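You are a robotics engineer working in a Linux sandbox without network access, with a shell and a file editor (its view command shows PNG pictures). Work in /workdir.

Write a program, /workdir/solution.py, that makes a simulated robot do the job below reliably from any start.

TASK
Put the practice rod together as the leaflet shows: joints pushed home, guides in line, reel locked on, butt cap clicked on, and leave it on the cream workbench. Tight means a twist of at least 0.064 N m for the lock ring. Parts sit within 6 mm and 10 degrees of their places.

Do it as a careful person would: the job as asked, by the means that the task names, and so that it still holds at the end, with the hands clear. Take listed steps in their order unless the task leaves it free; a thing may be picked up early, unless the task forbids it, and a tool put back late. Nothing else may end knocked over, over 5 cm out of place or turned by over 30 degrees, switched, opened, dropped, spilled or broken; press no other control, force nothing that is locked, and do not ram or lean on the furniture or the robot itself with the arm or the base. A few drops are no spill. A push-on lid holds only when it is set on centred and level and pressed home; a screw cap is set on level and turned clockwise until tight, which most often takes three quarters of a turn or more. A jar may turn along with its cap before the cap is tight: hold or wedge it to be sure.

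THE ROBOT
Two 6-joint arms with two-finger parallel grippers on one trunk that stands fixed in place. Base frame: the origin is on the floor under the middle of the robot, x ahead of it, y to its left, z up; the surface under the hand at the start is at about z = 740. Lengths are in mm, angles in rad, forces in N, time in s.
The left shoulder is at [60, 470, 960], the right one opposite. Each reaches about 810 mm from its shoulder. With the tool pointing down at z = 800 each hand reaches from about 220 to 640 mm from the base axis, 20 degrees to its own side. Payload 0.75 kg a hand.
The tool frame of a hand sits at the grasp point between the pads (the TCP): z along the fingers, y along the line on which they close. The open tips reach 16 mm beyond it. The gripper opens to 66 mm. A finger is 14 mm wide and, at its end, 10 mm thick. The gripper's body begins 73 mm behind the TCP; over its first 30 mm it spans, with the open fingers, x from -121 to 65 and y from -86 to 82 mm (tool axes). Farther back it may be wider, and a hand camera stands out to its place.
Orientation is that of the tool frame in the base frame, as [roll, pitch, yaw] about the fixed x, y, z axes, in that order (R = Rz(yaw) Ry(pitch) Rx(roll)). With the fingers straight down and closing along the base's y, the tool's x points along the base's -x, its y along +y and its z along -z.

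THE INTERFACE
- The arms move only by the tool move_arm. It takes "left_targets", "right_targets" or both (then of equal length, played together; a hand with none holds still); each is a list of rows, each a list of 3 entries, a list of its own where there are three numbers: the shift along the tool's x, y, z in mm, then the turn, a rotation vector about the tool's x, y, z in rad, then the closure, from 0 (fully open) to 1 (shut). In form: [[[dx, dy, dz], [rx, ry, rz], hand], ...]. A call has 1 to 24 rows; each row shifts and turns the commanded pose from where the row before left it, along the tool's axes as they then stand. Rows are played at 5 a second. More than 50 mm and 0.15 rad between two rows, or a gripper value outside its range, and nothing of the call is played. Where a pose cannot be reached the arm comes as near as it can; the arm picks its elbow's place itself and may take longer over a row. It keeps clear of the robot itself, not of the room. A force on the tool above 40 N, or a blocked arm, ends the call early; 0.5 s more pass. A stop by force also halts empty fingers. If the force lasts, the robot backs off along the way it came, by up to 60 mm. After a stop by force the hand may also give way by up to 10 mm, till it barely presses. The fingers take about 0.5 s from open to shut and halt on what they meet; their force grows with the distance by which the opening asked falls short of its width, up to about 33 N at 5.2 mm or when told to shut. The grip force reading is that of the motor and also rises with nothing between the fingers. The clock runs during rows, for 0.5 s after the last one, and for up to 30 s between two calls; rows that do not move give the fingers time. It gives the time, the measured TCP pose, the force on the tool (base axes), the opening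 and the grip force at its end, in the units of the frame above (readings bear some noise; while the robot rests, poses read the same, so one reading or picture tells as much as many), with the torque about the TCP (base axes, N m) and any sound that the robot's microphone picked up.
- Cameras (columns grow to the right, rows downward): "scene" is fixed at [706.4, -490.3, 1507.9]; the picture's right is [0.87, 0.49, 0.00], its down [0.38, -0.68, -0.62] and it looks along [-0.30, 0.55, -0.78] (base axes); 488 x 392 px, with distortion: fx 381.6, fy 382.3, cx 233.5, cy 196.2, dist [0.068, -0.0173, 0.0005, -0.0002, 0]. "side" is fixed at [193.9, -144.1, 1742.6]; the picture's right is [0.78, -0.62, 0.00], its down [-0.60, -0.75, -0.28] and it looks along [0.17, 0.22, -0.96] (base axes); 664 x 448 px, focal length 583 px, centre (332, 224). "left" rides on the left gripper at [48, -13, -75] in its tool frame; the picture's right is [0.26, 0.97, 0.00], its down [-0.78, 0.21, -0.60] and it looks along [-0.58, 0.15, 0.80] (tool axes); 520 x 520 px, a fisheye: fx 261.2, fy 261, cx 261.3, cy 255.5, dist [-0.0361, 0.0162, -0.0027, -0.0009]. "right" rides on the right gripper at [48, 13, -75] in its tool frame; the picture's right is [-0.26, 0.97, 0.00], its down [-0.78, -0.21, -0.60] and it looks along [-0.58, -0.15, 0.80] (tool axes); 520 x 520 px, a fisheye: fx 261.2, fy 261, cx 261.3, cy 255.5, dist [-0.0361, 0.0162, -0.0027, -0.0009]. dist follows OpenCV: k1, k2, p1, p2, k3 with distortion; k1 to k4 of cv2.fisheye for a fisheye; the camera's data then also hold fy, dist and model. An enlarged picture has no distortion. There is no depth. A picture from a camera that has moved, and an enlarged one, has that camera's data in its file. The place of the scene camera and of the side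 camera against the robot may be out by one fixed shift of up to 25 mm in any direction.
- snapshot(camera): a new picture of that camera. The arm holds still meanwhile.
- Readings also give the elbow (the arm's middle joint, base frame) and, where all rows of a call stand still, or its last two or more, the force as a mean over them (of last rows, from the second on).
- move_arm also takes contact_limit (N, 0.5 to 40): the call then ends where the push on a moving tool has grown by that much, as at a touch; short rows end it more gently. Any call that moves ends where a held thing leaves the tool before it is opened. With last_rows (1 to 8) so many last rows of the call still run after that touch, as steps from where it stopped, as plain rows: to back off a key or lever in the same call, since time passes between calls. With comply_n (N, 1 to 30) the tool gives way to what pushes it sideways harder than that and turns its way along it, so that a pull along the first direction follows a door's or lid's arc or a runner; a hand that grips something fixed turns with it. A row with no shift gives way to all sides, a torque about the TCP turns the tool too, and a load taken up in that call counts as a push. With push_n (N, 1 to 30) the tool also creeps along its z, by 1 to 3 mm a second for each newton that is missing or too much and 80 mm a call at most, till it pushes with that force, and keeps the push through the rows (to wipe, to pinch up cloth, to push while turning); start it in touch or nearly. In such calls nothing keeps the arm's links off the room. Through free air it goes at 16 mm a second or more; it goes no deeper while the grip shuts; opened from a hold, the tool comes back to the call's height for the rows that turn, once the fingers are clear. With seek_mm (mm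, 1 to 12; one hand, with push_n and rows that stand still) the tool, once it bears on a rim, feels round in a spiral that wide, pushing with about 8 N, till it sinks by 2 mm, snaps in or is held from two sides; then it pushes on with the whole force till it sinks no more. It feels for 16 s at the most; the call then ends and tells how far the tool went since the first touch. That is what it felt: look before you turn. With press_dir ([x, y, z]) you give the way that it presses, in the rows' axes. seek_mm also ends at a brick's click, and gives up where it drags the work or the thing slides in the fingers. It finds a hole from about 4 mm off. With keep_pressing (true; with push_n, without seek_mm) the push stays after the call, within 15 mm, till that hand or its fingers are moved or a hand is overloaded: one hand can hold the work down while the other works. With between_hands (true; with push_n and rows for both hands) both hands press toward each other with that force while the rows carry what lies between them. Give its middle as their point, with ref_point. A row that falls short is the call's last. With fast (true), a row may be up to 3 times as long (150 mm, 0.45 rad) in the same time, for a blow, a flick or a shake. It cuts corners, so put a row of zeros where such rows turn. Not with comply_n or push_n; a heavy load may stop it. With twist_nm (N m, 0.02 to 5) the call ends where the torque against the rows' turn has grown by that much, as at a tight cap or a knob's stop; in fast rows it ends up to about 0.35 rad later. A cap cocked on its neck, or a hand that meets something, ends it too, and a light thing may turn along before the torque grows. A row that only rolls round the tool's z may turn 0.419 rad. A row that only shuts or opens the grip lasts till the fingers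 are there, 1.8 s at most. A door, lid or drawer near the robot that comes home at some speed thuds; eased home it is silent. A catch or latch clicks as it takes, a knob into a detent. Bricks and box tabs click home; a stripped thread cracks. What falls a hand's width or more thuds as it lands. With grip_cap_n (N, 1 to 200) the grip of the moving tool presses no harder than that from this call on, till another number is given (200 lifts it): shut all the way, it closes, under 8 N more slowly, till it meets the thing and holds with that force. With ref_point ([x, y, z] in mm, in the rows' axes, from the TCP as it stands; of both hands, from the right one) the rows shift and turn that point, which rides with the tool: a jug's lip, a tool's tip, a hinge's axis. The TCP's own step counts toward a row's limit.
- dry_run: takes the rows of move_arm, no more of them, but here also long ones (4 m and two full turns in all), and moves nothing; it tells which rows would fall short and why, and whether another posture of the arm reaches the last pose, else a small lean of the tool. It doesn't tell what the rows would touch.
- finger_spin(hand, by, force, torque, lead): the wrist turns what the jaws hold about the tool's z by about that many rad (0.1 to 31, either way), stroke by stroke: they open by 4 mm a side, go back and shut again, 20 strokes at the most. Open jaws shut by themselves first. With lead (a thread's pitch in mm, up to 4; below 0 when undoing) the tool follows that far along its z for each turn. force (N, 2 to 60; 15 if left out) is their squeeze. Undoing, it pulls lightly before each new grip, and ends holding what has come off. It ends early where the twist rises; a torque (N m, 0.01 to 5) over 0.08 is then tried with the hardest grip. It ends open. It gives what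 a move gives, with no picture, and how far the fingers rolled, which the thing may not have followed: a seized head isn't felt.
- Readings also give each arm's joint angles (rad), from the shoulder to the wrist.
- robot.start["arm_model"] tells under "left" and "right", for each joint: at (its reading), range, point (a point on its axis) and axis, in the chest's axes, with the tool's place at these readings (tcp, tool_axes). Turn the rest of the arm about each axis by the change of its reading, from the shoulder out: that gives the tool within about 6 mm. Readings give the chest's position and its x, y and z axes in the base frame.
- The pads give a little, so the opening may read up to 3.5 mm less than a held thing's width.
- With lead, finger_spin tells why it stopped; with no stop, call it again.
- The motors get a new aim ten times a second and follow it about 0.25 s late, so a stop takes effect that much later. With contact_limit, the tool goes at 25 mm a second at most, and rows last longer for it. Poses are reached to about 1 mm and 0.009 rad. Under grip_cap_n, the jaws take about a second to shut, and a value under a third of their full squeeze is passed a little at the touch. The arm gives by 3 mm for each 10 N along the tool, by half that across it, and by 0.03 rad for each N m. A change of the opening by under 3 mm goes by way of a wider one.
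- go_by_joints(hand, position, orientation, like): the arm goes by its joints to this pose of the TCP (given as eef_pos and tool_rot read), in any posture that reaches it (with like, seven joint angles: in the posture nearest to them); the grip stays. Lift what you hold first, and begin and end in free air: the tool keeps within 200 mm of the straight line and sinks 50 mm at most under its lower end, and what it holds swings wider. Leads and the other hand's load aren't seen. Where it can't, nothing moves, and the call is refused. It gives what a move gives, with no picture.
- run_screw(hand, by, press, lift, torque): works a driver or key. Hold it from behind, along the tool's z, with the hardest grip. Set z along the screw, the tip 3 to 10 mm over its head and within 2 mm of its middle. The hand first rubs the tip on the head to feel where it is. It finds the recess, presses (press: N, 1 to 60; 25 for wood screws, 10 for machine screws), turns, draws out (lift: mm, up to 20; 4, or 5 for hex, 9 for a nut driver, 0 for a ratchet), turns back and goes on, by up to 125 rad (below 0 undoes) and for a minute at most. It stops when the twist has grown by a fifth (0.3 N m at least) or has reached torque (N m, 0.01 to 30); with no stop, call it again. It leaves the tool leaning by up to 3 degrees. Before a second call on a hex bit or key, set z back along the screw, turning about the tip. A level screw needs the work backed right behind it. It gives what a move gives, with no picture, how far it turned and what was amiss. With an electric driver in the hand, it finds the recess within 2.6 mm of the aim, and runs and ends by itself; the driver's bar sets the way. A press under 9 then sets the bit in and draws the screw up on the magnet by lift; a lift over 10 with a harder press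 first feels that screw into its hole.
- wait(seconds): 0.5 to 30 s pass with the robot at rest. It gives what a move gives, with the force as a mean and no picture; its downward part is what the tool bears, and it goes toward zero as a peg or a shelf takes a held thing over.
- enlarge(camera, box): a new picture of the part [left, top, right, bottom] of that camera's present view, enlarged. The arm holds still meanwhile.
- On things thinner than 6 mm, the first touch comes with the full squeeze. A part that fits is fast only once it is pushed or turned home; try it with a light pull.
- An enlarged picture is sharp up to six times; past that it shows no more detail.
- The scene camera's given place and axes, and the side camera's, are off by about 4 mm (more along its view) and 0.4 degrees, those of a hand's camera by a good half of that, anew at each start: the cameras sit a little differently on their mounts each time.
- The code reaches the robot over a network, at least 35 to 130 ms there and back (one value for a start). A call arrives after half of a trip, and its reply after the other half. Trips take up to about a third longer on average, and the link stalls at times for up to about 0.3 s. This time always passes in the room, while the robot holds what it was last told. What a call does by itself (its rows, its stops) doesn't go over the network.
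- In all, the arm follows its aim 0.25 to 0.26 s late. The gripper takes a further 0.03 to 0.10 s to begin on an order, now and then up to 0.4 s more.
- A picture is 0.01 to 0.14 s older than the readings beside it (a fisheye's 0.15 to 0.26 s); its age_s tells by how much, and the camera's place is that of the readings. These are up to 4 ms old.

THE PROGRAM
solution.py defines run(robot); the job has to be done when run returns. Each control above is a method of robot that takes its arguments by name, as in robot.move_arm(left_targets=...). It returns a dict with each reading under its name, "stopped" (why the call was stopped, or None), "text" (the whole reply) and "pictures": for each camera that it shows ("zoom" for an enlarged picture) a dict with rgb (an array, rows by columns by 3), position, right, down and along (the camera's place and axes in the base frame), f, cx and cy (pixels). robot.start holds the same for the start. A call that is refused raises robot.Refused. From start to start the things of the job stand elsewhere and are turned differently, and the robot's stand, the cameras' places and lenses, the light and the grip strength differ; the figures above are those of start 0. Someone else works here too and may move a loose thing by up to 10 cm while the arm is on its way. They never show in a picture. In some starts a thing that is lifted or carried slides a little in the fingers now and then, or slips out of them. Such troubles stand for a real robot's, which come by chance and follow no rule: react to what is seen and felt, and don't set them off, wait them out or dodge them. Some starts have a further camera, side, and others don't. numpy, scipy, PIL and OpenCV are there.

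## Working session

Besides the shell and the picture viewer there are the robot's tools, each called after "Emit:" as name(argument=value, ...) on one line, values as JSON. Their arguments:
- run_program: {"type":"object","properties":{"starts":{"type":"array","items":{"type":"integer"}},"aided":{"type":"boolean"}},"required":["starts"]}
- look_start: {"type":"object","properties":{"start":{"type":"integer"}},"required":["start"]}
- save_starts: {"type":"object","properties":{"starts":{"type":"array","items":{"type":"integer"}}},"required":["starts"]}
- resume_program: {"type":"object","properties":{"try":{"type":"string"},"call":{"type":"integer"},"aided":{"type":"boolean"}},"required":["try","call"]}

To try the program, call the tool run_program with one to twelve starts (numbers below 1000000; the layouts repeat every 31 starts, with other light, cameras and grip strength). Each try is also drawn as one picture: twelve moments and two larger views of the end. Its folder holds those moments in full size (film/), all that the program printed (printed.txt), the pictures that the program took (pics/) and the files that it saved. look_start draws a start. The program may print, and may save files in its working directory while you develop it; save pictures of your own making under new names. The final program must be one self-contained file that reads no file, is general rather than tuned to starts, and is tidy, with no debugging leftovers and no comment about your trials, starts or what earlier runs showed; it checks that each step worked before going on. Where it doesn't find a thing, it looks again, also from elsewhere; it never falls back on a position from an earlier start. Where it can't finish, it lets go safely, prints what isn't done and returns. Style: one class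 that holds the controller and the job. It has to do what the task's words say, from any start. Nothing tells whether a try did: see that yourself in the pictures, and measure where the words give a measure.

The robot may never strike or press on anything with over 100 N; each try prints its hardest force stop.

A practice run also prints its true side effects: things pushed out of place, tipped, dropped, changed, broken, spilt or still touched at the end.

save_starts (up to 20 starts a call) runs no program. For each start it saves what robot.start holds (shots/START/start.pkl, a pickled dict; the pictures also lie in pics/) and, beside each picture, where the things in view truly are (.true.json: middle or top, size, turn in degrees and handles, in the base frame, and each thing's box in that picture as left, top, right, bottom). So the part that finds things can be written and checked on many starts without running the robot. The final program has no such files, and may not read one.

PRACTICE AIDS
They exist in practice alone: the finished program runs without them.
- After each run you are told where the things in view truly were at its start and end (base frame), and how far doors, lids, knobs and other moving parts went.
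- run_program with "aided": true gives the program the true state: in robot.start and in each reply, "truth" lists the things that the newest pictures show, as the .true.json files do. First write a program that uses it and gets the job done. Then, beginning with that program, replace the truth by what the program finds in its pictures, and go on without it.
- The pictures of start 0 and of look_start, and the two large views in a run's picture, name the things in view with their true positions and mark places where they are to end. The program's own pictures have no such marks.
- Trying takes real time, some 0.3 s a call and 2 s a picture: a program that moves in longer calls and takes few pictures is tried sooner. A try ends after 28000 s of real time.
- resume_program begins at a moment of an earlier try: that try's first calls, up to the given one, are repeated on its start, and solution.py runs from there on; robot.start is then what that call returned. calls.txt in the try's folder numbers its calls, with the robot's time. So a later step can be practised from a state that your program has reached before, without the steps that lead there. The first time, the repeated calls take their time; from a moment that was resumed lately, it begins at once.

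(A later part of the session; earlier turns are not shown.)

Emit:
run_program(starts=[3,4,5,8,11,22], aided=true)

```text
start 3: the program ran to its end; ended at 452 s after 287 calls; force stops 0; side effects: practice fifth is still touched; picture: runs/039_start3/film.png
truly, at the start (base frame, mm): cream workbench top [575.0, 30.0, 740.0], turned -90.0 degrees; red-banded rod section middle [509.0, 208.0, 764.0], turned -78.0 degrees; yellow-banded rod section middle [449.0, 196.0, 764.0], turned 97.0 degrees; green-banded rod section middle [575.0, 216.0, 765.0], turned -81.0 degrees; blue-banded rod section middle [479.0, 201.0, 758.0], turned 9.0 degrees; white-banded rod section middle [554.0, 213.0, 766.0], turned 100.0 degrees; cork-gripped butt section middle [576.0, -197.0, 766.0], turned -85.0 degrees; small fly reel middle [407.0, 23.0, 758.0], turned 171.0 degrees; lock ring middle [469.0, -116.0, 748.0], turned -176.0 degrees; butt cap middle [473.0, -227.0, 750.0], turned -73.0 degrees; blue small fly reel spool middle [402.0, 19.0, 775.0], turned to 0.0 degrees (shut 0.0, open 360.0); section rest middle [512.0, 206.0, 754.0], turned -81.0 degrees; grip rest middle [575.0, -187.0, 752.0], turned -86.0 degrees; leaflet middle [755.0, 12.0, 873.0], turned -83.0 degrees
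truly, at the end (base frame, mm): cream workbench top [575.0, 30.0, 740.0], turned -90.0 degrees; red-banded rod section middle [417.0, -21.0, 1646.0], turned 118.0 degrees; yellow-banded rod section middle [410.0, -6.0, 1468.0], turned 118.0 degrees; green-banded rod section middle [403.0, 9.0, 1293.0], turned 117.0 degrees; blue-banded rod section middle [394.0, 24.0, 1118.0], turned 115.0 degrees; white-banded rod section middle [387.0, 39.0, 943.0], turned 116.0 degrees; cork-gripped butt section middle [579.0, -184.0, 764.0], turned -173.0 degrees; small fly reel middle [407.0, 23.0, 758.0], turned 171.0 degrees; lock ring middle [469.0, -116.0, 748.0], turned -176.0 degrees; butt cap middle [473.0, -227.0, 750.0], turned -73.0 degrees; grip rest middle [575.0, -188.0, 752.0], turned -86.0 degrees; blue small fly reel spool middle [402.0, 19.0, 775.0], turned to 0.0 degrees (shut 0.0, open 360.0); blue small fly reel drag knob middle [402.0, 20.0, 743.0], turned to 0.0 degrees (shut 0.0, open 300.0); leaflet middle [755.0, 12.0, 873.0], turned -83.0 degrees; section rest middle [510.0, 206.0, 754.0], turned -81.0 degrees
truly, parts that move: blue small fly reel spool turns from 0 (shut) to 360 (open) degrees: 0 at the start, 0 to 0 on the way, 0 at the end; blue small fly reel drag knob turns from 0 (shut) to 300 (open) degrees: 0 at the start, 0 to 0 on the way, 0 at the end
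CRASH Setback('the left hand was stopped on its way')

start 4: the program ran to its end; ended at 660 s after 434 calls; force stops 0; side effects: practice butt is still touched; picture: runs/039_start4/film.png
truly, at the start (base frame, mm): cream workbench top [525.0, 30.0, 740.0], turned -90.0 degrees; red-banded rod section middle [401.0, 310.0, 764.0], turned -95.0 degrees; yellow-banded rod section middle [340.0, 316.0, 764.0], turned 80.0 degrees; green-banded rod section middle [467.0, 298.0, 765.0], turned -98.0 degrees; blue-banded rod section middle [370.0, 312.0, 758.0], turned -8.0 degrees; white-banded rod section middle [445.0, 301.0, 766.0], turned 83.0 degrees; cork-gripped butt section middle [551.0, -153.0, 766.0], turned -94.0 degrees; small fly reel middle [382.0, -2.0, 758.0], turned -177.0 degrees; lock ring middle [411.0, -102.0, 748.0], turned -175.0 degrees; butt cap middle [335.0, -197.0, 750.0], turned 73.0 degrees; blue small fly reel spool middle [378.0, -7.0, 775.0], turned to 0.0 degrees (shut 0.0, open 360.0); blue small fly reel drag knob middle [377.0, -6.0, 743.0], turned to 0.0 degrees (shut 0.0, open 300.0); section rest middle [404.0, 307.0, 754.0], turned -98.0 degrees; grip rest middle [552.0, -143.0, 752.0], turned -94.0 degrees
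truly, at the end (base frame, mm): cream workbench top [525.0, 30.0, 740.0], turned -90.0 degrees; red-banded rod section middle [598.0, 987.0, 1256.0], turned -177.0 degrees; yellow-banded rod section middle [577.0, 815.0, 1212.0], turned -177.0 degrees; green-banded rod section middle [556.0, 646.0, 1170.0], turned -176.0 degrees; blue-banded rod section middle [536.0, 475.0, 1123.0], turned -174.0 degrees; white-banded rod section middle [516.0, 308.0, 1071.0], turned -174.0 degrees; cork-gripped butt section middle [487.0, 108.0, 1001.0], turned -174.0 degrees; small fly reel middle [504.0, 19.0, 1012.0], turned -175.0 degrees; lock ring middle [472.0, -10.0, 963.0], turned -172.0 degrees; butt cap middle [335.0, -197.0, 750.0], turned 73.0 degrees; blue small fly reel spool middle [521.0, 16.0, 1008.0], turned to 0.6 degrees (shut 0.0, open 360.0); blue small fly reel drag knob middle [494.0, 16.0, 1025.0], turned to 0.0 degrees (shut 0.0, open 300.0); grip rest middle [550.0, -143.0, 752.0], turned -95.0 degrees; leaflet middle [727.0, 46.0, 873.0], turned -82.0 degrees; section rest middle [403.0, 307.0, 754.0], turned -98.0 degrees
truly, parts that move: blue small fly reel spool turns from 0 (shut) to 360 (open) degrees: 0 at the start, 0 to 0 on the way, 0 at the end; blue small fly reel drag knob turns from 0 (shut) to 300 (open) degrees: 0 at the start, 0 to 0 on the way, -0 at the end; blue small fly reel spool turns from 0 (shut) to 360 (open) degrees: 0 at the start, 0 to 0 on the way, 0 at the end; blue small fly reel drag knob turns from 0 (shut) to 300 (open) degrees: 0 at the start, 0 to 0 on the way, 0 at the end; blue small fly reel spool turns from 0 (shut) to 360 (open) degrees: 0 at the start, 0 to 0 on the way, 0 at the end; blue small fly reel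 drag knob turns from 0 (shut) to 300 (open) degrees: 0 at the start, 0 to 0 on the way, 0 at the end; blue small fly reel spool turns from 0 (shut) to 360 (open) degrees: 0.1 at the start, 0.1 to 0.1 on the way, 0.1 at the end; blue small fly reel drag knob turns from 0 (shut) to 300 (open) degrees: 0 at the start, 0 to 0 on the way, 0 at the end
CRASH Setback('the ring is not seen on the rod')

start 5: the program ran to its end; ended at 929 s after 627 calls; force stops 0; side effects: none; picture: runs/039_start5/film.png
truly, at the start (base frame, mm): cream workbench top [675.0, -20.0, 740.0], turned -90.0 degrees; red-banded rod section middle [539.0, 255.0, 764.0], turned -79.0 degrees; yellow-banded rod section middle [479.0, 244.0, 764.0], turned 97.0 degrees; green-banded rod section middle [605.0, 262.0, 765.0], turned -82.0 degrees; blue-banded rod section middle [509.0, 248.0, 758.0], turned 8.0 degrees; white-banded rod section middle [583.0, 259.0, 766.0], turned 100.0 degrees; cork-gripped butt section middle [687.0, -274.0, 766.0], turned -74.0 degrees; small fly reel middle [588.0, -67.0, 758.0], turned 130.0 degrees; lock ring middle [452.0, -265.0, 748.0], turned -102.0 degrees; butt cap middle [469.0, -72.0, 750.0], turned 49.0 degrees; section rest middle [542.0, 253.0, 754.0], turned -82.0 degrees; blue small fly reel spool middle [581.0, -67.0, 775.0], turned to 0.0 degrees (shut 0.0, open 360.0)
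truly, at the end (base frame, mm): cream workbench top [675.0, -20.0, 740.0], turned -90.0 degrees; red-banded rod section middle [384.0, 478.0, 744.0], turned -176.0 degrees; yellow-banded rod section middle [393.0, 300.0, 746.0], turned -176.0 degrees; green-banded rod section middle [403.0, 125.0, 748.0], turned -176.0 degrees; blue-banded rod section middle [411.0, -51.0, 751.0], turned -176.0 degrees; white-banded rod section middle [420.0, -227.0, 754.0], turned -176.0 degrees; cork-gripped butt section middle [443.0, -458.0, 753.0], turned -167.0 degrees; small fly reel middle [405.0, -540.0, 759.0], turned -161.0 degrees; lock ring middle [453.0, -571.0, 755.0], turned 6.0 degrees; butt cap middle [455.0, -595.0, 755.0], turned 1.0 degrees; blue small fly reel spool middle [399.0, -542.0, 776.0], turned to 1.8 degrees (shut 0.0, open 360.0); blue small fly reel drag knob middle [397.0, -541.0, 744.0], turned to 0.0 degrees (shut 0.0, open 300.0); section rest middle [542.0, 253.0, 754.0], turned -82.0 degrees
truly, parts that move: blue small fly reel spool turns from 0 (shut) to 360 (open) degrees: 0 at the start, 0 to 0 on the way, 0 at the end; blue small fly reel drag knob turns from 0 (shut) to 300 (open) degrees: 0 at the start, 0 to 0 on the way, 0 at the end; blue small fly reel spool turns from 0 (shut) to 360 (open) degrees: -0 at the start, -0 to -0 on the way, -0 at the end; blue small fly reel drag knob turns from 0 (shut) to 300 (open) degrees: 0 at the start, 0 to 0 on the way, 0 at the end; blue small fly reel spool turns from 0 (shut) to 360 (open) degrees: -0 at the start, -0 to -0 on the way, -0 at the end; blue small fly reel drag knob turns from 0 (shut) to 300 (open) degrees: 0 at the start, 0 to 0 on the way, 0 at the end; blue small fly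 reel spool turns from 0 (shut) to 360 (open) degrees: -0 at the start, -0 to -0 on the way, -0 at the end; blue small fly reel drag knob turns from 0 (shut) to 300 (open) degrees: 0 at the start, 0 to 0 on the way, 0 at the end

start 8: the program ran to its end; ended at 926 s after 698 calls; force stops 0; side effects: practice butt is still touched; practice cap is still touched; practice tip does not stay where it was left; practice second does not stay where it was left; picture: runs/039_start8/film.png
truly, at the start (base frame, mm): cream workbench top [575.0, -70.0, 740.0], turned -90.0 degrees; red-banded rod section middle [475.0, 183.0, 764.0], turned -87.0 degrees; yellow-banded rod section middle [414.0, 180.0, 764.0], turned 89.0 degrees; green-banded rod section middle [542.0, 181.0, 765.0], turned -90.0 degrees; blue-banded rod section middle [444.0, 180.0, 758.0], turned 1.0 degrees; white-banded rod section middle [520.0, 181.0, 766.0], turned 92.0 degrees; cork-gripped butt section middle [592.0, -268.0, 766.0], turned -88.0 degrees; small fly reel middle [571.0, -34.0, 758.0], turned 155.0 degrees; lock ring middle [425.0, -175.0, 748.0], turned -107.0 degrees; butt cap middle [386.0, -334.0, 750.0], turned 74.0 degrees; section rest middle [478.0, 181.0, 754.0], turned -89.0 degrees; blue small fly reel spool middle [564.0, -37.0, 775.0], turned to 0.0 degrees (shut 0.0, open 360.0); grip rest middle [592.0, -258.0, 752.0], turned -88.0 degrees; leaflet middle [744.0, -24.0, 873.0], turned -93.0 degrees
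truly, at the end (base frame, mm): cream workbench top [575.0, -70.0, 740.0], turned -90.0 degrees; red-banded rod section middle [556.0, 1018.0, 1160.0], turned 180.0 degrees; yellow-banded rod section middle [539.0, 842.0, 1135.0], turned 180.0 degrees; green-banded rod section middle [523.0, 669.0, 1111.0], turned 180.0 degrees; blue-banded rod section middle [507.0, 495.0, 1088.0], turned 179.0 degrees; white-banded rod section middle [491.0, 321.0, 1063.0], turned 180.0 degrees; cork-gripped butt section middle [466.0, 107.0, 1013.0], turned -177.0 degrees; small fly reel middle [482.0, 19.0, 1032.0], turned -177.0 degrees; lock ring middle [456.0, -4.0, 986.0], turned 10.0 degrees; butt cap middle [453.0, -39.0, 986.0], turned 172.0 degrees; blue small fly reel drag knob middle [472.0, 17.0, 1045.0], turned to 0.0 degrees (shut 0.0, open 300.0); blue small fly reel spool middle [500.0, 16.0, 1029.0], turned to 0.9 degrees (shut 0.0, open 360.0); section rest middle [478.0, 181.0, 754.0], turned -89.0 degrees; leaflet middle [744.0, -24.0, 873.0], turned -93.0 degrees; grip rest middle [589.0, -261.0, 752.0], turned -88.0 degrees
truly, parts that move: blue small fly reel spool turns from 0 (shut) to 360 (open) degrees: 0 at the start, 0 to 0 on the way, 0 at the end; blue small fly reel drag knob turns from 0 (shut) to 300 (open) degrees: 0 at the start, 0 to 0 on the way, 0 at the end; blue small fly reel spool turns from 0 (shut) to 360 (open) degrees: -0 at the start, -0 to -0 on the way, -0 at the end; blue small fly reel drag knob turns from 0 (shut) to 300 (open) degrees: -0 at the start, -0 to -0 on the way, -0 at the end; blue small fly reel spool turns from 0 (shut) to 360 (open) degrees: -0 at the start, -0 to -0 on the way, -0 at the end; blue small fly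 reel drag knob turns from 0 (shut) to 300 (open) degrees: 0 at the start, 0 to 0 on the way, 0 at the end; blue small fly reel spool turns from 0 (shut) to 360 (open) degrees: 0 at the start, 0 to 0 on the way, 0 at the end; blue small fly reel drag knob turns from 0 (shut) to 300 (open) degrees: 0 at the start, 0 to 0 on the way, 0 at the end
CRASH Setback('the cap does not click on')

start 11: the program ran to its end; ended at 881 s after 587 calls; force stops 0; side effects: none; picture: runs/039_start11/film.png
truly, at the start (base frame, mm): cream workbench top [575.0, 30.0, 740.0], turned -90.0 degrees; red-banded rod section middle [474.0, 169.0, 764.0], turned -74.0 degrees; yellow-banded rod section middle [415.0, 152.0, 764.0], turned 102.0 degrees; green-banded rod section middle [540.0, 182.0, 765.0], turned -77.0 degrees; blue-banded rod section middle [445.0, 159.0, 758.0], turned 13.0 degrees; white-banded rod section middle [518.0, 177.0, 766.0], turned 104.0 degrees; cork-gripped butt section middle [585.0, -180.0, 766.0], turned -90.0 degrees; small fly reel middle [446.0, -6.0, 758.0], turned 146.0 degrees; lock ring middle [480.0, -94.0, 748.0], turned 178.0 degrees; butt cap middle [521.0, -318.0, 750.0], turned 134.0 degrees; section rest middle [478.0, 167.0, 754.0], turned -77.0 degrees; blue small fly reel spool middle [440.0, -8.0, 775.0], turned to 0.0 degrees (shut 0.0, open 360.0); leaflet middle [758.0, 88.0, 873.0], turned -81.0 degrees; grip rest middle [585.0, -170.0, 752.0], turned -90.0 degrees
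truly, at the end (base frame, mm): cream workbench top [575.0, 30.0, 740.0], turned -90.0 degrees; red-banded rod section middle [256.0, 516.0, 744.0], turned -171.0 degrees; yellow-banded rod section middle [274.0, 338.0, 746.0], turned -172.0 degrees; green-banded rod section middle [291.0, 163.0, 747.0], turned -171.0 degrees; blue-banded rod section middle [306.0, -12.0, 749.0], turned -171.0 degrees; white-banded rod section middle [323.0, -187.0, 751.0], turned -170.0 degrees; cork-gripped butt section middle [352.0, -400.0, 753.0], turned -169.0 degrees; small fly reel middle [315.0, -483.0, 759.0], turned -164.0 degrees; lock ring middle [364.0, -513.0, 755.0], turned 5.0 degrees; butt cap middle [366.0, -537.0, 755.0], turned 6.0 degrees; blue small fly reel spool middle [310.0, -485.0, 776.0], turned to -0.2 degrees (shut 0.0, open 360.0); blue small fly reel drag knob middle [308.0, -484.0, 744.0], turned to 0.0 degrees (shut 0.0, open 300.0); section rest middle [478.0, 167.0, 754.0], turned -77.0 degrees; grip rest middle [585.0, -172.0, 752.0], turned -90.0 degrees
truly, parts that move: blue small fly reel spool turns from 0 (shut) to 360 (open) degrees: 0 at the start, 0 to 0 on the way, 0 at the end; blue small fly reel drag knob turns from 0 (shut) to 300 (open) degrees: 0 at the start, 0 to 0 on the way, 0 at the end; blue small fly reel spool turns from 0 (shut) to 360 (open) degrees: -0 at the start, -0 to -0 on the way, -0 at the end; blue small fly reel drag knob turns from 0 (shut) to 300 (open) degrees: -0 at the start, -0 to -0 on the way, -0 at the end; blue small fly reel spool turns from 0 (shut) to 360 (open) degrees: -0 at the start, -0 to -0 on the way, -0 at the end; blue small fly reel drag knob turns from 0 (shut) to 300 (open) degrees: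 0 at the start, 0 to 0 on the way, 0 at the end; blue small fly reel spool turns from 0 (shut) to 360 (open) degrees: -0 at the start, -0 to -0 on the way, -0 at the end; blue small fly reel drag knob turns from 0 (shut) to 300 (open) degrees: 0 at the start, 0 to 0 on the way, 0 at the end

start 22: the program ran to its end; ended at 162 s after 77 calls; force stops 0; side effects: practice tip is still touched; practice second is still touched; picture: runs/039_start22/film.png
truly, at the start (base frame, mm): cream workbench top [525.0, -70.0, 740.0], turned -90.0 degrees; red-banded rod section middle [452.0, 100.0, 764.0], turned -87.0 degrees; yellow-banded rod section middle [391.0, 98.0, 764.0], turned 88.0 degrees; green-banded rod section middle [519.0, 98.0, 765.0], turned -91.0 degrees; blue-banded rod section middle [421.0, 98.0, 758.0], turned 0.0 degrees; white-banded rod section middle [497.0, 98.0, 766.0], turned 91.0 degrees; cork-gripped butt section middle [521.0, -255.0, 766.0], turned -86.0 degrees; small fly reel middle [364.0, -119.0, 758.0], turned 162.0 degrees; lock ring middle [299.0, -304.0, 748.0], turned 136.0 degrees; butt cap middle [345.0, -447.0, 750.0], turned -147.0 degrees; blue small fly reel spool middle [358.0, -122.0, 775.0], turned to 0.0 degrees (shut 0.0, open 360.0); section rest middle [455.0, 98.0, 754.0], turned -90.0 degrees; grip rest middle [520.0, -244.0, 752.0], turned -86.0 degrees; leaflet middle [703.0, -107.0, 873.0], turned -84.0 degrees
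truly, at the end (base frame, mm): cream workbench top [525.0, -70.0, 740.0], turned -90.0 degrees; red-banded rod section middle [415.0, 66.0, 1198.0], turned -141.0 degrees; yellow-banded rod section middle [399.0, 22.0, 987.0], turned -169.0 degrees; green-banded rod section middle [519.0, 98.0, 765.0], turned -91.0 degrees; blue-banded rod section middle [421.0, 98.0, 758.0], turned 0.0 degrees; white-banded rod section middle [497.0, 98.0, 766.0], turned 91.0 degrees; cork-gripped butt section middle [521.0, -255.0, 766.0], turned -86.0 degrees; small fly reel middle [364.0, -119.0, 758.0], turned 162.0 degrees; lock ring middle [299.0, -304.0, 748.0], turned 136.0 degrees; butt cap middle [345.0, -447.0, 750.0], turned -147.0 degrees; section rest middle [455.0, 98.0, 754.0], turned -90.0 degrees; blue small fly reel spool middle [358.0, -122.0, 775.0], turned to 0.0 degrees (shut 0.0, open 360.0); leaflet middle [703.0, -107.0, 873.0], turned -84.0 degrees; grip rest middle [520.0, -244.0, 752.0], turned -86.0 degrees
truly, parts that move: blue small fly reel spool turns from 0 (shut) to 360 (open) degrees: 0 at the start, 0 to 0 on the way, 0 at the end; blue small fly reel drag knob turns from 0 (shut) to 300 (open) degrees: 0 at the start, 0 to 0 on the way, 0 at the end
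CRASH Setback('the left hand cannot reach [ 397.   31. 1014.]')
```

View /workdir/runs/039_start11/film.png

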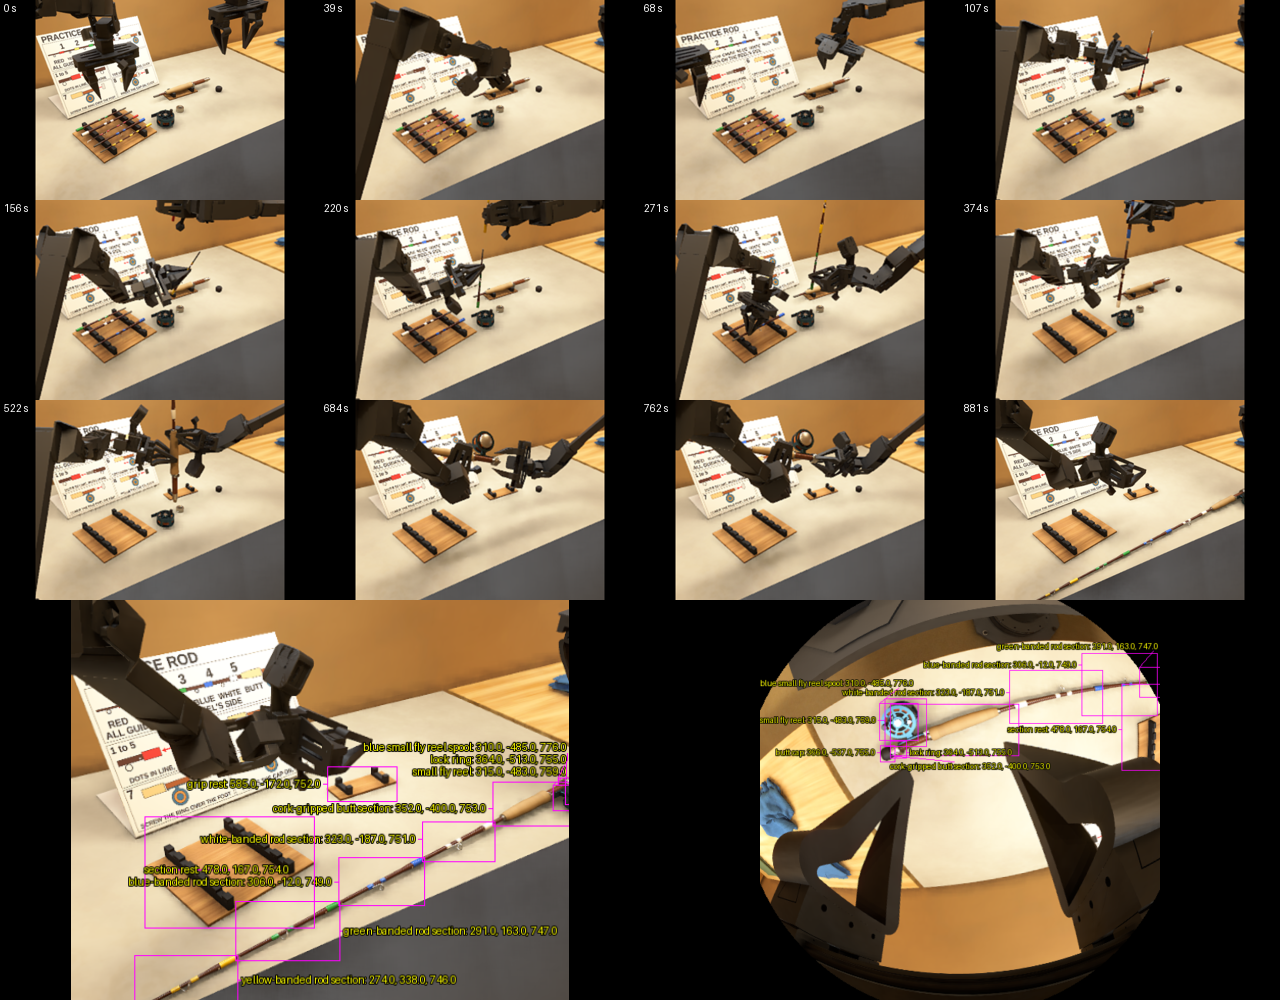

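```bash
cd /workdir; for s in 3 4 8 22; do echo == $s; grep -v "^ \{2,4\}[a-zA-Z^]\|^Trace" runs/039_start$s/log.txt | tail -16 | cut -c1-190; done; grep -h "TROUBLE\|MISSED\|BLOCKED\|STOP" runs/039_start*/log.txt | cut -c1-80 | awk '{print $2,$3,$4,$5}' | sort | uniq -c; grep -h SOUND runs/039_start*/log.txt | grep -v snap | cut -c1-120
```

```text
== 3
 450.1  TROUBLE right butt w 8.40 f 0.10
 450.1  SOUND thud ['heard: thud']
 450.1 [106] see right butt 0.58 0.88 100 [ 1.17  2.52 -3.67  1.39 -0.11  1.18]
 450.1 [107] see right butt 0.93 0.85 108 [ -0.22   3.82 -20.75  15.11   0.68   0.55]
 450.1     held at [66.51 21.54  0.14] dir [-1.    0.01 -0.09] g 89.25 w 8.40
 450.1  stage 4.44 [-0.32  0.18  2.82  0.57 -0.21 -0.14  0.12] [-1.31  0.53  0.9   1.39  1.45 -1.38] [0.58 0.66 1.41 1.8  1.38 0.93]
 450.1  travel left 2 [157.  53. 211.  59.]
 451.9  STOP stopped in row 1 (right hand): the held thing left the tool; the commanded pose is now the measured one
 451.9  CRASH Traceback (most recent call last):
         ~~~~^^^^^^^
                            ~~~~~~^^^
    ~~~~~~^^^^^^^^
    ~~~~~~~~~~~~~^^^^^^^^^^^^^^^^^^^^^^^^^^^^^^^^^^^^^^^^^^^^^^^^^^^^^^^^^^^^^^^^^^^^^^^^^^^^^^^^^^^^^^^^^^^^^^^^^^^^^^
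    ~~~~~~~~~~~^^^^^^^^^^^^^^^^^^^^^^^^
<run_path>.Setback: the left hand was stopped on its way

== 4
 652.0  relate [0.93 0.57] [198, 192]
 652.0     end [260.9    0.08   2.39] dir [-0.44  0.1 ]
 654.0  relate [0.96 0.61] [186, 244]
 654.0     end [246.76   2.83   1.23] dir [ 0.16 -0.02]
 657.9 [173]    ring 249.70 250.63 0.62 0.66 0.63
 657.9     off [ 4.2  10.88 -2.83  0.91 -1.05  3.23]
 659.9 [174]    ring? 0.54
 659.9  CRASH Traceback (most recent call last):
         ~~~~^^^^^^^
    ~~~~~~~~^^^
    ~^^
    ~~~~~~~~~~~~~~~~^^
    ~~~~~~~~~~~~~~^^
                 ~~~~~~~~~~~~~~~^^^^^^^^^^^^^^^^^^^^^^^^^
<run_path>.Setback: the ring is not seen on the rod

== 8
 903.1  relate [0.91 0.65] [126, 373]
 903.1     end [282.55  -0.17  -4.29] dir [-0.63  0.49]
 905.9  relate [0.93 0.72] [126, 382]
 905.9     end [283.86   1.4   -2.63] dir [-0.48  0.34]
 908.9  relate [0.92 0.79] [126, 354]
 908.9     end [280.77   0.61  -1.77] dir [ 0.08 -0.55]
 911.7  relate [0.91 0.78] [126, 350]
 911.7     end [281.72   0.7   -0.89] dir [-0.15 -0.74]
 913.9  relate [0.91 0.71] [126, 354]
 913.9     end [272.27   0.59  -1.24] dir [-0.75 -0.35]
 925.8  CRASH Traceback (most recent call last):
         ~~~~^^^^^^^
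    ~~~~~~~~^^^
    ~^^
<run_path>.Setback: the cap does not click on

== 22
 154.9 [23] see right red 0.97 0.15 48 [ 0.22 -1.27  0.08 -0.54  0.18 -0.02]
 154.9     held at [154.02  -0.32  -0.54] dir [0.97 0.   0.24] g -153.39 w 3.30
 154.9  travel left 2 [44. 64. 27. 35.]
 159.5 [24] see left yellow 0.95 0.60 95 [ 0.89 -0.18 -0.59 -0.17 -1.47  0.46]
 159.5     held at [77.74  0.64 -0.25] dir [-0.93  0.01 -0.36] g -89.26 w 2.90
 161.5  relate [0.95 0.99 0.73 0.94] [129, 69, 83, 94]
 161.5     dot 0.51 0.71 -29.85 173.42
 161.5     dot 1.03 0.85 -0.53 29.13
 161.5     joint [14.9   3.92  3.63] [29.22  0.68 -2.92]
 161.5  CRASH Traceback (most recent call last):
         ~~~~^^^^^^^
                            ~~~~~~^^^
          ~~~~~~^^^^^^^^^
    ~~~~~~~~~~~~^^^^^^^^^^^^^^^^^^^^^^^^^^^^^^^^^^^^^^^^^^^^^^^^^^^^^^^^^^^^^^^^^^^^^^^^^^^^^^^^^^^^^^^^^^^^^^^^^
<run_path>.Setback: the left hand cannot reach [ 397.   31. 1014.]

      3 MISSED   
      6 REEL BLOCKED  
      7 STOP fell short 
      1 STOP stopped in row
      1 TROUBLE right butt w
 450.1  SOUND thud ['heard: thud']
```

```bash
cd /workdir; grep -H -B1 "STOP fell" runs/039_start*/log.txt | cut -c10-130 | head -30; grep "red" runs/039_start22/log.txt | cut -c1-120 | head; grep "held at\|before clos" runs/039_start22/log.txt | cut -c1-120; python3 dev/d.py 039_start4 4 0.6 170 171 172 173 174 >/dev/null; cat dev/d.py
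```

```text
start11/log.txt- 768.4     held at [134.21  -1.18  -1.3 ] dir [ 0.96 -0.01  0.29] g -43.72 w 23.60
start11/log.txt: 770.6  STOP fell short

start5/log.txt- 774.4     held at [133.23  -2.91  -2.84] dir [ 0.99 -0.01  0.17] g -50.50 w 23.60
start5/log.txt: 777.5  STOP fell short

start5/log.txt- 787.1     held at [132.    -6.23  -7.92] dir [ 0.98 -0.02  0.17] g -31.60 w 23.40
start5/log.txt: 790.2  STOP fell short

start5/log.txt- 796.8     held at [133.09  -2.04  -4.4 ] dir [ 0.99 -0.01  0.16] g -27.74 w 23.40
start5/log.txt: 798.9  STOP fell short

start5/log.txt- 802.8     held at [133.1   -1.92  -4.39] dir [ 0.99 -0.01  0.16] g -26.80 w 23.40
start5/log.txt: 805.0  STOP fell short

start5/log.txt- 809.5     held at [133.19  -1.84  -4.29] dir [ 0.99 -0.01  0.15] g -26.72 w 23.40
start5/log.txt: 811.7  STOP fell short

start8/log.txt- 864.6     held at [136.96  -1.25  -0.73] dir [ 0.99 -0.02  0.16] g -51.90 w 23.90
start8/log.txt: 867.7  STOP fell short
  98.1 [13] see left red 0.94 0.38 195 [-0.06  1.42  4.06  1.26  0.08  0.08]
 100.2 [14] see left red 0.95 0.41 215 [-0.68 -0.94 -0.22 -0.21  0.11  0.19]
 106.4 [15] see left red 0.93 0.30 100 [-0.47  0.83  0.86 -1.68 -0.14 -0.09]
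 114.2 [16] see left red 0.92 0.43 99 [ 0.85 -0.09 -0.03 -0.04 -0.5  -0.21]
 121.1 [17] see right red 0.93 0.41 192 [-3.93  1.26 -5.63  2.26  0.9  -0.86]
 123.2 [18] see right red 0.91 0.32 181 [ 0.71  0.9   0.61 -0.29  0.04 -0.32]
 131.1 [19] see right red 0.98 0.58 48 [ 0.55  0.18  0.05 -0.63 -0.08  0.03]
 131.1  CKPT over_red 58
 154.9 [23] see right red 0.97 0.15 48 [ 0.22 -1.27  0.08 -0.54  0.18 -0.02]
 102.0     before closing [1.82 1.51 3.72]
 106.4     held at [77.32 -2.14 -0.46] dir [-1.   -0.   -0.04] g 89.79 w 2.30
 114.2     held at [77.29 -2.59 -0.72] dir [-1.   -0.01 -0.04] g 89.57 w 2.30
 125.1     before closing [154.14   1.88   1.93] g -153.34
 131.1     held at [154.2   -0.88   0.48] dir [0.97 0.   0.25] g -153.33 w 3.50
 143.6     before closing [3.16 1.88 3.01]
 148.0     held at [78.32  1.53  0.01] dir [-0.92  0.   -0.38] g -89.51 w 2.90
 154.9     held at [154.02  -0.32  -0.54] dir [0.97 0.   0.24] g -153.39 w 3.30
 159.5     held at [77.74  0.64 -0.25] dir [-0.93  0.01 -0.36] g -89.26 w 2.90
import sys,glob,cv2,numpy as np
from common import sheet
runs=sorted(glob.glob('/workdir/runs/*')); r=runs[int(sys.argv[1])] if sys.argv[1][0]=='-' else glob.glob('/workdir/runs/'+sys.argv[1]+'*')[0]
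cols=int(sys.argv[2]); sc=float(sys.argv[3]); idx=[]; ims=[]
for a in sys.argv[4:]:
    if '-' in a: x,y=a.split('-'); idx+=range(int(x),int(y)+1)
    else: idx.append(int(a))
for i in idx:
    im=cv2.imread(f"{r}/d{i:03d}.jpg") if glob.glob(f"{r}/d{i:03d}.jpg") else None
    if im is None: continue
    im=cv2.resize(im[...,::-1],None,fx=sc,fy=sc,interpolation=cv2.INTER_AREA if sc<1 else cv2.INTER_CUBIC); cv2.putText(im,str(i),(5,20),0,.7,(0,255,255),2); ims.append(im)
sheet(ims,cols,'/workdir/v/s1.png')
```

View /workdir/v/s1.png

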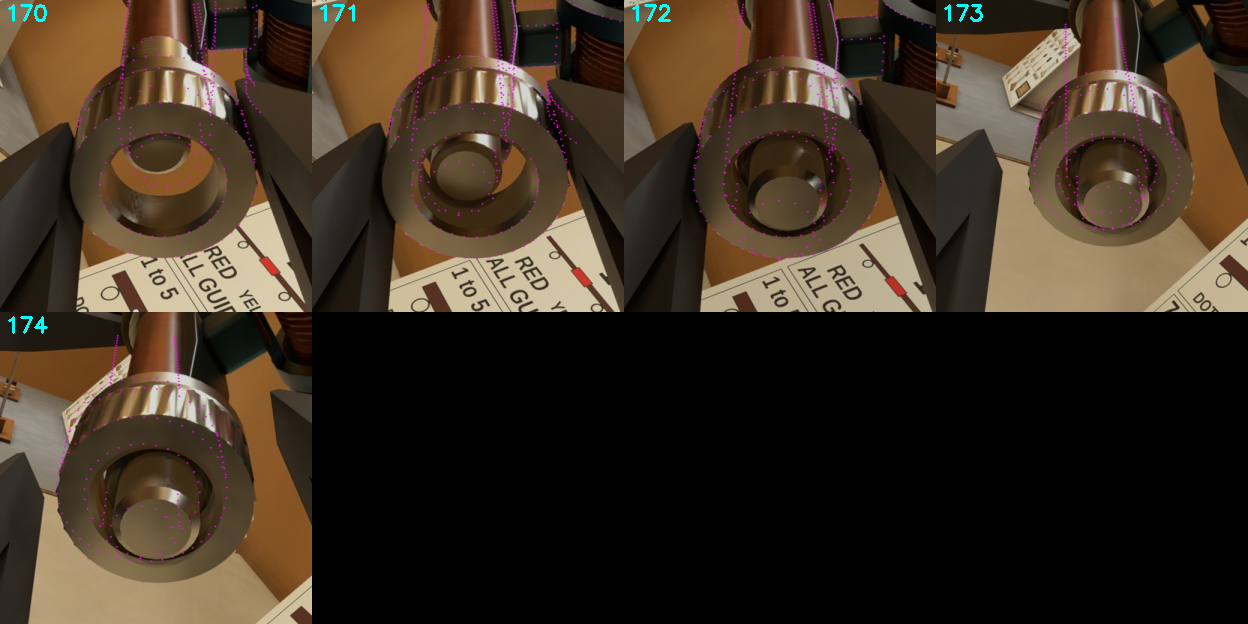

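```bash
cd /workdir; awk '/CKPT ringup/{f=1} /CKPT ringon/{f=0} f' runs/039_start5/log.txt | grep -v "see left\|relate" | cut -c1-125 | tail -75
```

```text
 718.1     off [-1.    1.24 -2.71 -1.04 -0.22  0.53]
 726.8     roll 4.80 2.24 False Mz -0.027
 726.8     held at [132.87  -1.8   -1.86] dir [ 0.97 -0.01  0.23] g -47.59 w 23.80
 728.9 [200]    ring 247.32 247.17 0.87 0.79 0.95
 728.9     off [ 0.    0.76 -0.87 -0.75 -0.14  0.34]
 732.5     roll -4.80 -2.54 False Mz 0.021
 732.5 [201]    ring 247.17 247.29 0.86 0.81 0.91
 732.5     off [ 0.28  0.85 -0.83 -0.6  -0.15  0.36]
 739.9     roll 4.80 2.24 False Mz -0.042
 739.9     held at [132.86  -1.77  -1.85] dir [ 0.97 -0.01  0.23] g -47.53 w 23.80
 742.2 [203]    ring 246.15 246.30 0.86 0.87 0.93
 742.2     off [ 0.78  0.97 -0.53 -0.88 -0.14  0.29]
 745.5     roll -4.80 -2.54 False Mz -0.039
 745.5 [204]    ring 246.30 246.24 0.88 0.85 0.91
 745.5     off [ 0.32  1.53 -0.67 -0.62 -0.18  0.45]
 753.4     roll 4.80 2.24 False Mz -0.017
 753.4     held at [132.84  -1.79  -1.86] dir [ 0.97 -0.01  0.23] g -47.53 w 23.80
 755.6 [206]    ring 245.10 245.13 0.89 0.87 0.93
 755.6     off [ 0.9   1.62 -0.23 -1.17 -0.13  0.23]
 758.9     roll -4.80 -2.54 False Mz 0.001
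 758.9 [207]    ring 245.13 245.22 0.90 0.89 0.90
 758.9     off [ 0.48  2.11 -0.7  -0.77 -0.15  0.34]
 766.1     roll 0.90 -1.67 True Mz 0.164
 766.1     held at [132.79  -1.93  -2.04] dir [ 0.97 -0.01  0.22] g -46.67 w 23.80
 768.3 [209]    ring 245.01 245.50 0.91 0.92 0.92
 768.3     off [-0.41  1.56  0.03  0.14  0.04 -0.1 ]
 769.8     roll -0.87 -2.54 False Mz -0.000
 769.8 [210]    ring 245.50 245.14 0.91 0.85 0.92
 769.8     off [-0.08  2.05 -0.2  -0.11  0.19 -0.65]
 774.4     roll 0.90 -2.35 True Mz 0.142
 774.4     held at [133.23  -2.91  -2.84] dir [ 0.99 -0.01  0.17] g -50.50 w 23.60
 777.5  STOP fell short
 777.5 [214]    ring 245.09 245.09 0.92 0.91 0.91
 777.5     off [ 0.86  1.74  3.88  0.21  0.49 -1.64]
 779.1 [215]    ring 245.09 244.98 0.90 0.88 0.90
 779.1     off [ 3.08  0.48  0.9   0.45  0.22 -0.7 ]
 781.4     roll -0.19 -2.56 False Mz 0.030
 781.4 [216]    ring 244.98 245.24 0.87 0.85 0.91
 781.4     off [-1.44 -1.37 -3.78 -0.3   0.13 -0.42]
 782.9 [217]    ring 245.24 245.23 0.91 0.90 0.92
 782.9     off [ 0.73  0.34  2.26  0.17 -0.01  0.05]
 787.1     roll 0.90 -2.47 True Mz 0.144
 787.1     held at [132.    -6.23  -7.92] dir [ 0.98 -0.02  0.17] g -31.60 w 23.40
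 790.2  STOP fell short
 790.2 [221]    ring 245.21 245.19 0.88 0.87 0.90
 790.2     off [ 0.09 -0.06 -2.06 -0.22 -0.03  0.08]
 792.5     roll -0.08 -2.55 False Mz 0.004
 792.5 [222]    ring 245.19 245.15 0.90 0.87 0.91
 792.5     off [ 1.4  -1.27 -3.31 -0.01  0.23 -0.76]
 796.8     roll 0.90 -2.45 True Mz 0.164
 796.8     held at [133.09  -2.04  -4.4 ] dir [ 0.99 -0.01  0.16] g -27.74 w 23.40
 798.9  STOP fell short
 798.9 [224]    ring 245.12 245.14 0.89 0.87 0.91
 798.9     off [-0.24  0.49 -0.54  0.35  0.14 -0.46]
 800.0     roll -0.09 -2.55 False Mz 0.053
 800.0 [225]    ring 245.14 245.19 0.89 0.88 0.91
 800.0     off [-0.26  0.41 -0.83  0.37  0.15 -0.47]
 802.8     roll 0.90 -2.44 True Mz 0.157
 802.8     held at [133.1   -1.92  -4.39] dir [ 0.99 -0.01  0.16] g -26.80 w 23.40
 805.0  STOP fell short
 805.0 [227]    ring 245.16 245.12 0.90 0.88 0.92
 805.0     off [-0.16  0.84 -0.63  0.37  0.2  -0.66]
 806.1     roll -0.10 -2.55 False Mz 0.033
 806.1 [228]    ring 245.12 245.16 0.89 0.86 0.92
 806.1     off [-0.54  0.76 -1.11  0.35  0.18 -0.6 ]
 809.5     roll 0.90 -2.44 True Mz 0.129
 809.5     held at [133.19  -1.84  -4.29] dir [ 0.99 -0.01  0.15] g -26.72 w 23.40
 811.7  STOP fell short
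 811.7 [230]    ring 245.13 245.01 0.88 0.85 0.89
 811.7     off [ 0.15  1.38 -0.39  0.54  0.48 -1.62]
 812.8     roll -0.11 -2.55 False Mz -0.035
 812.8 [231]    ring 245.01 245.11 0.89 0.86 0.91
 812.8     off [-0.31  1.18 -0.8   0.44  0.45 -1.54]
 817.3     roll 0.60 -2.44 True Mz -0.003
 817.3     held at [133.14  -1.91  -4.34] dir [ 0.99 -0.01  0.16] g -26.99 w 23.40
```

```bash
cd /workdir; for s in 5 8 11; do echo == $s; awk '/CKPT capup/{f=1} /CKPT capon/{f=0} f' runs/039_start$s/log.txt | grep  "end\|SOUND\|held" | cut -c1-125; done; ls runs/039_start8/d*.jpg | tail -2
```

```text
== 5
 843.2     held at [133.19  -1.9   -4.28] dir [ 0.99 -0.01  0.15] g -27.08 w 23.40
 853.4     held at [20.07 -0.15  2.25] dir [-0.01  0.01 -1.  ] g 47.34 w 25.50
 855.0     end [294.68  -5.79   1.98] dir [-0.95  1.01]
 857.9     end [280.56   0.29  -0.61] dir [ 0.56 -0.47]
 860.2     end [267.51  -0.51   0.2 ] dir [-0.36  0.29]
 866.9  SOUND snap ['heard: snap']
 867.9     end [262.52  -0.45   0.6 ] dir [-1.55 -1.53]
== 8
 888.5     held at [136.91  -1.35  -0.82] dir [ 0.99 -0.01  0.17] g -52.20 w 23.90
 896.0     held at [13.32 -0.25 -3.63] dir [-0.02  0.02 -1.  ] g 53.00 w 24.90
 897.5     end [295.8   -2.08   1.38] dir [-0.03  0.64]
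 900.4     end [280.44   0.06  -0.82] dir [-0.81  1.34]
 903.1     end [282.55  -0.17  -4.29] dir [-0.63  0.49]
 905.9     end [283.86   1.4   -2.63] dir [-0.48  0.34]
 908.9     end [280.77   0.61  -1.77] dir [ 0.08 -0.55]
 911.7     end [281.72   0.7   -0.89] dir [-0.15 -0.74]
 913.9     end [272.27   0.59  -1.24] dir [-0.75 -0.35]
== 11
 792.2     held at [134.33  -0.95  -1.11] dir [ 0.96 -0.01  0.29] g -43.33 w 23.60
 801.2     held at [13.81 -0.45 -6.67] dir [ 0.    0.02 -1.  ] g 101.86 w 25.60
 803.0     end [293.12  -3.45   7.1 ] dir [0.28 2.97]
 806.0     end [283.83   0.39  -0.21] dir [-0.02 -0.55]
 808.5     end [272.95   0.33  -0.04] dir [-0.84 -1.69]
 813.9  SOUND snap ['heard: snap']
 814.9     end [263.58  -2.15   1.24] dir [-2.13 -1.58]
runs/039_start8/d312.jpg
runs/039_start8/d313.jpg
```

```bash
cd /workdir; for s in 5 8 11; do echo == $s; grep "roll [0-9]" runs/039_start$s/log.txt | awk '{printf "%s:%s%s ",$3,$4,($5=="True"?"*":"")}'; echo;  grep "  ring " runs/039_start$s/log.txt | awk '{printf "%s ",$5}'; echo; done; tail -12 runs/039_start8/texts.txt | cut -c1-150; python3 dev/d.py 039_start8 4 0.6 303 305 307 309 311 313 >/dev/null; ls runs/039_start8/film runs/039_start8/pics | tail -30 | tr '\n' ' '
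```

```text
== 5
4.80:2.24 4.80:2.27 4.80:2.24 4.80:2.24 4.80:2.24 0.90:-1.67* 0.90:-2.35* 0.90:-2.47* 0.90:-2.45* 0.90:-2.44* 0.90:-2.44* 0.60:-2.44* 
250.42 250.51 250.69 249.79 249.66 249.55 248.36 248.46 247.17 247.29 246.30 246.24 245.13 245.22 245.50 245.14 245.09 244.98 245.24 245.23 245.19 245.15 245.14 245.19 245.12 245.16 245.01 245.11 
== 8
4.80:2.23 4.80:2.23 4.80:2.25 4.80:2.23 4.80:2.25 0.90:-1.76* 0.60:-2.54* 
250.74 250.68 250.61 250.67 249.57 249.53 248.42 248.30 248.42 247.38 247.31 246.28 246.43 246.20 245.37 245.11 245.25 244.92 
== 11
4.80:2.26 4.80:2.26 4.80:2.28 4.80:2.27 4.80:2.27 0.90:-1.76* 0.60:-2.49* 
250.30 250.51 250.65 249.60 249.57 248.41 248.34 247.41 247.26 246.37 246.18 245.30 245.23 245.18 245.24 244.96 
687 move_arm {} clock: 913.9 | right joints allow a turn about the tool's z of: [2.967, -2.967]
688 enlarge {'camera': 'right', 'box': [189.62032537384994, 171.37853265114268, 313.59064969465715, 295.3488569719499]} 3.94 times; it has an f, cx an
689 move_arm {} clock: 915.6 | left joints allow a turn about the tool's z of: [3.491, -2.443] | right joints allow a turn about the tool's z of: [2.9
690 move_arm {} clock: 916.7 | left joints allow a turn about the tool's z of: [3.491, -2.443] | right joints allow a turn about the tool's z of: [2.9
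691 move_arm {} clock: 917.9 | left joints allow a turn about the tool's z of: [3.491, -2.443] | right joints allow a turn about the tool's z of: [2.9
692 move_arm {} clock: 919.0 | left joints allow a turn about the tool's z of: [3.491, -2.443] | right joints allow a turn about the tool's z of: [2.9
693 move_arm {} clock: 920.2 | left joints allow a turn about the tool's z of: [3.491, -2.443] | right joints allow a turn about the tool's z of: [2.9
694 move_arm {} clock: 921.4 | left joints allow a turn about the tool's z of: [3.491, -2.443] | right joints allow a turn about the tool's z of: [2.9
695 move_arm {} clock: 922.5 | left joints allow a turn about the tool's z of: [3.491, -2.443] | right joints allow a turn about the tool's z of: [2.9
696 move_arm {} clock: 923.7 | left joints allow a turn about the tool's z of: [3.491, -2.443] | right joints allow a turn about the tool's z of: [2.9
697 move_arm {} clock: 924.9 | left joints allow a turn about the tool's z of: [3.491, -2.443] | right joints allow a turn about the tool's z of: [2.9
698 move_arm {} clock: 925.8 | left joints allow a turn about the tool's z of: [3.491, -2.443] | right joints allow a turn about the tool's z of: [2.9
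696_zoom.json 696_zoom.png 698_zoom.json 698_zoom.png 701_left.json 701_left.png 708_right.json 708_right.png 710_right.json 710_right.png 715_right.json 715_right.png 717_left.json 717_left.png 720_right.json 720_right.png 722_zoom.json 722_zoom.png 725_zoom.json 725_zoom.png 728_zoom.json 728_zoom.png 731_zoom.json 731_zoom.png 734_zoom.json 734_zoom.png 737_zoom.json 737_zoom.png 739_zoom.json 739_zoom.png 
```

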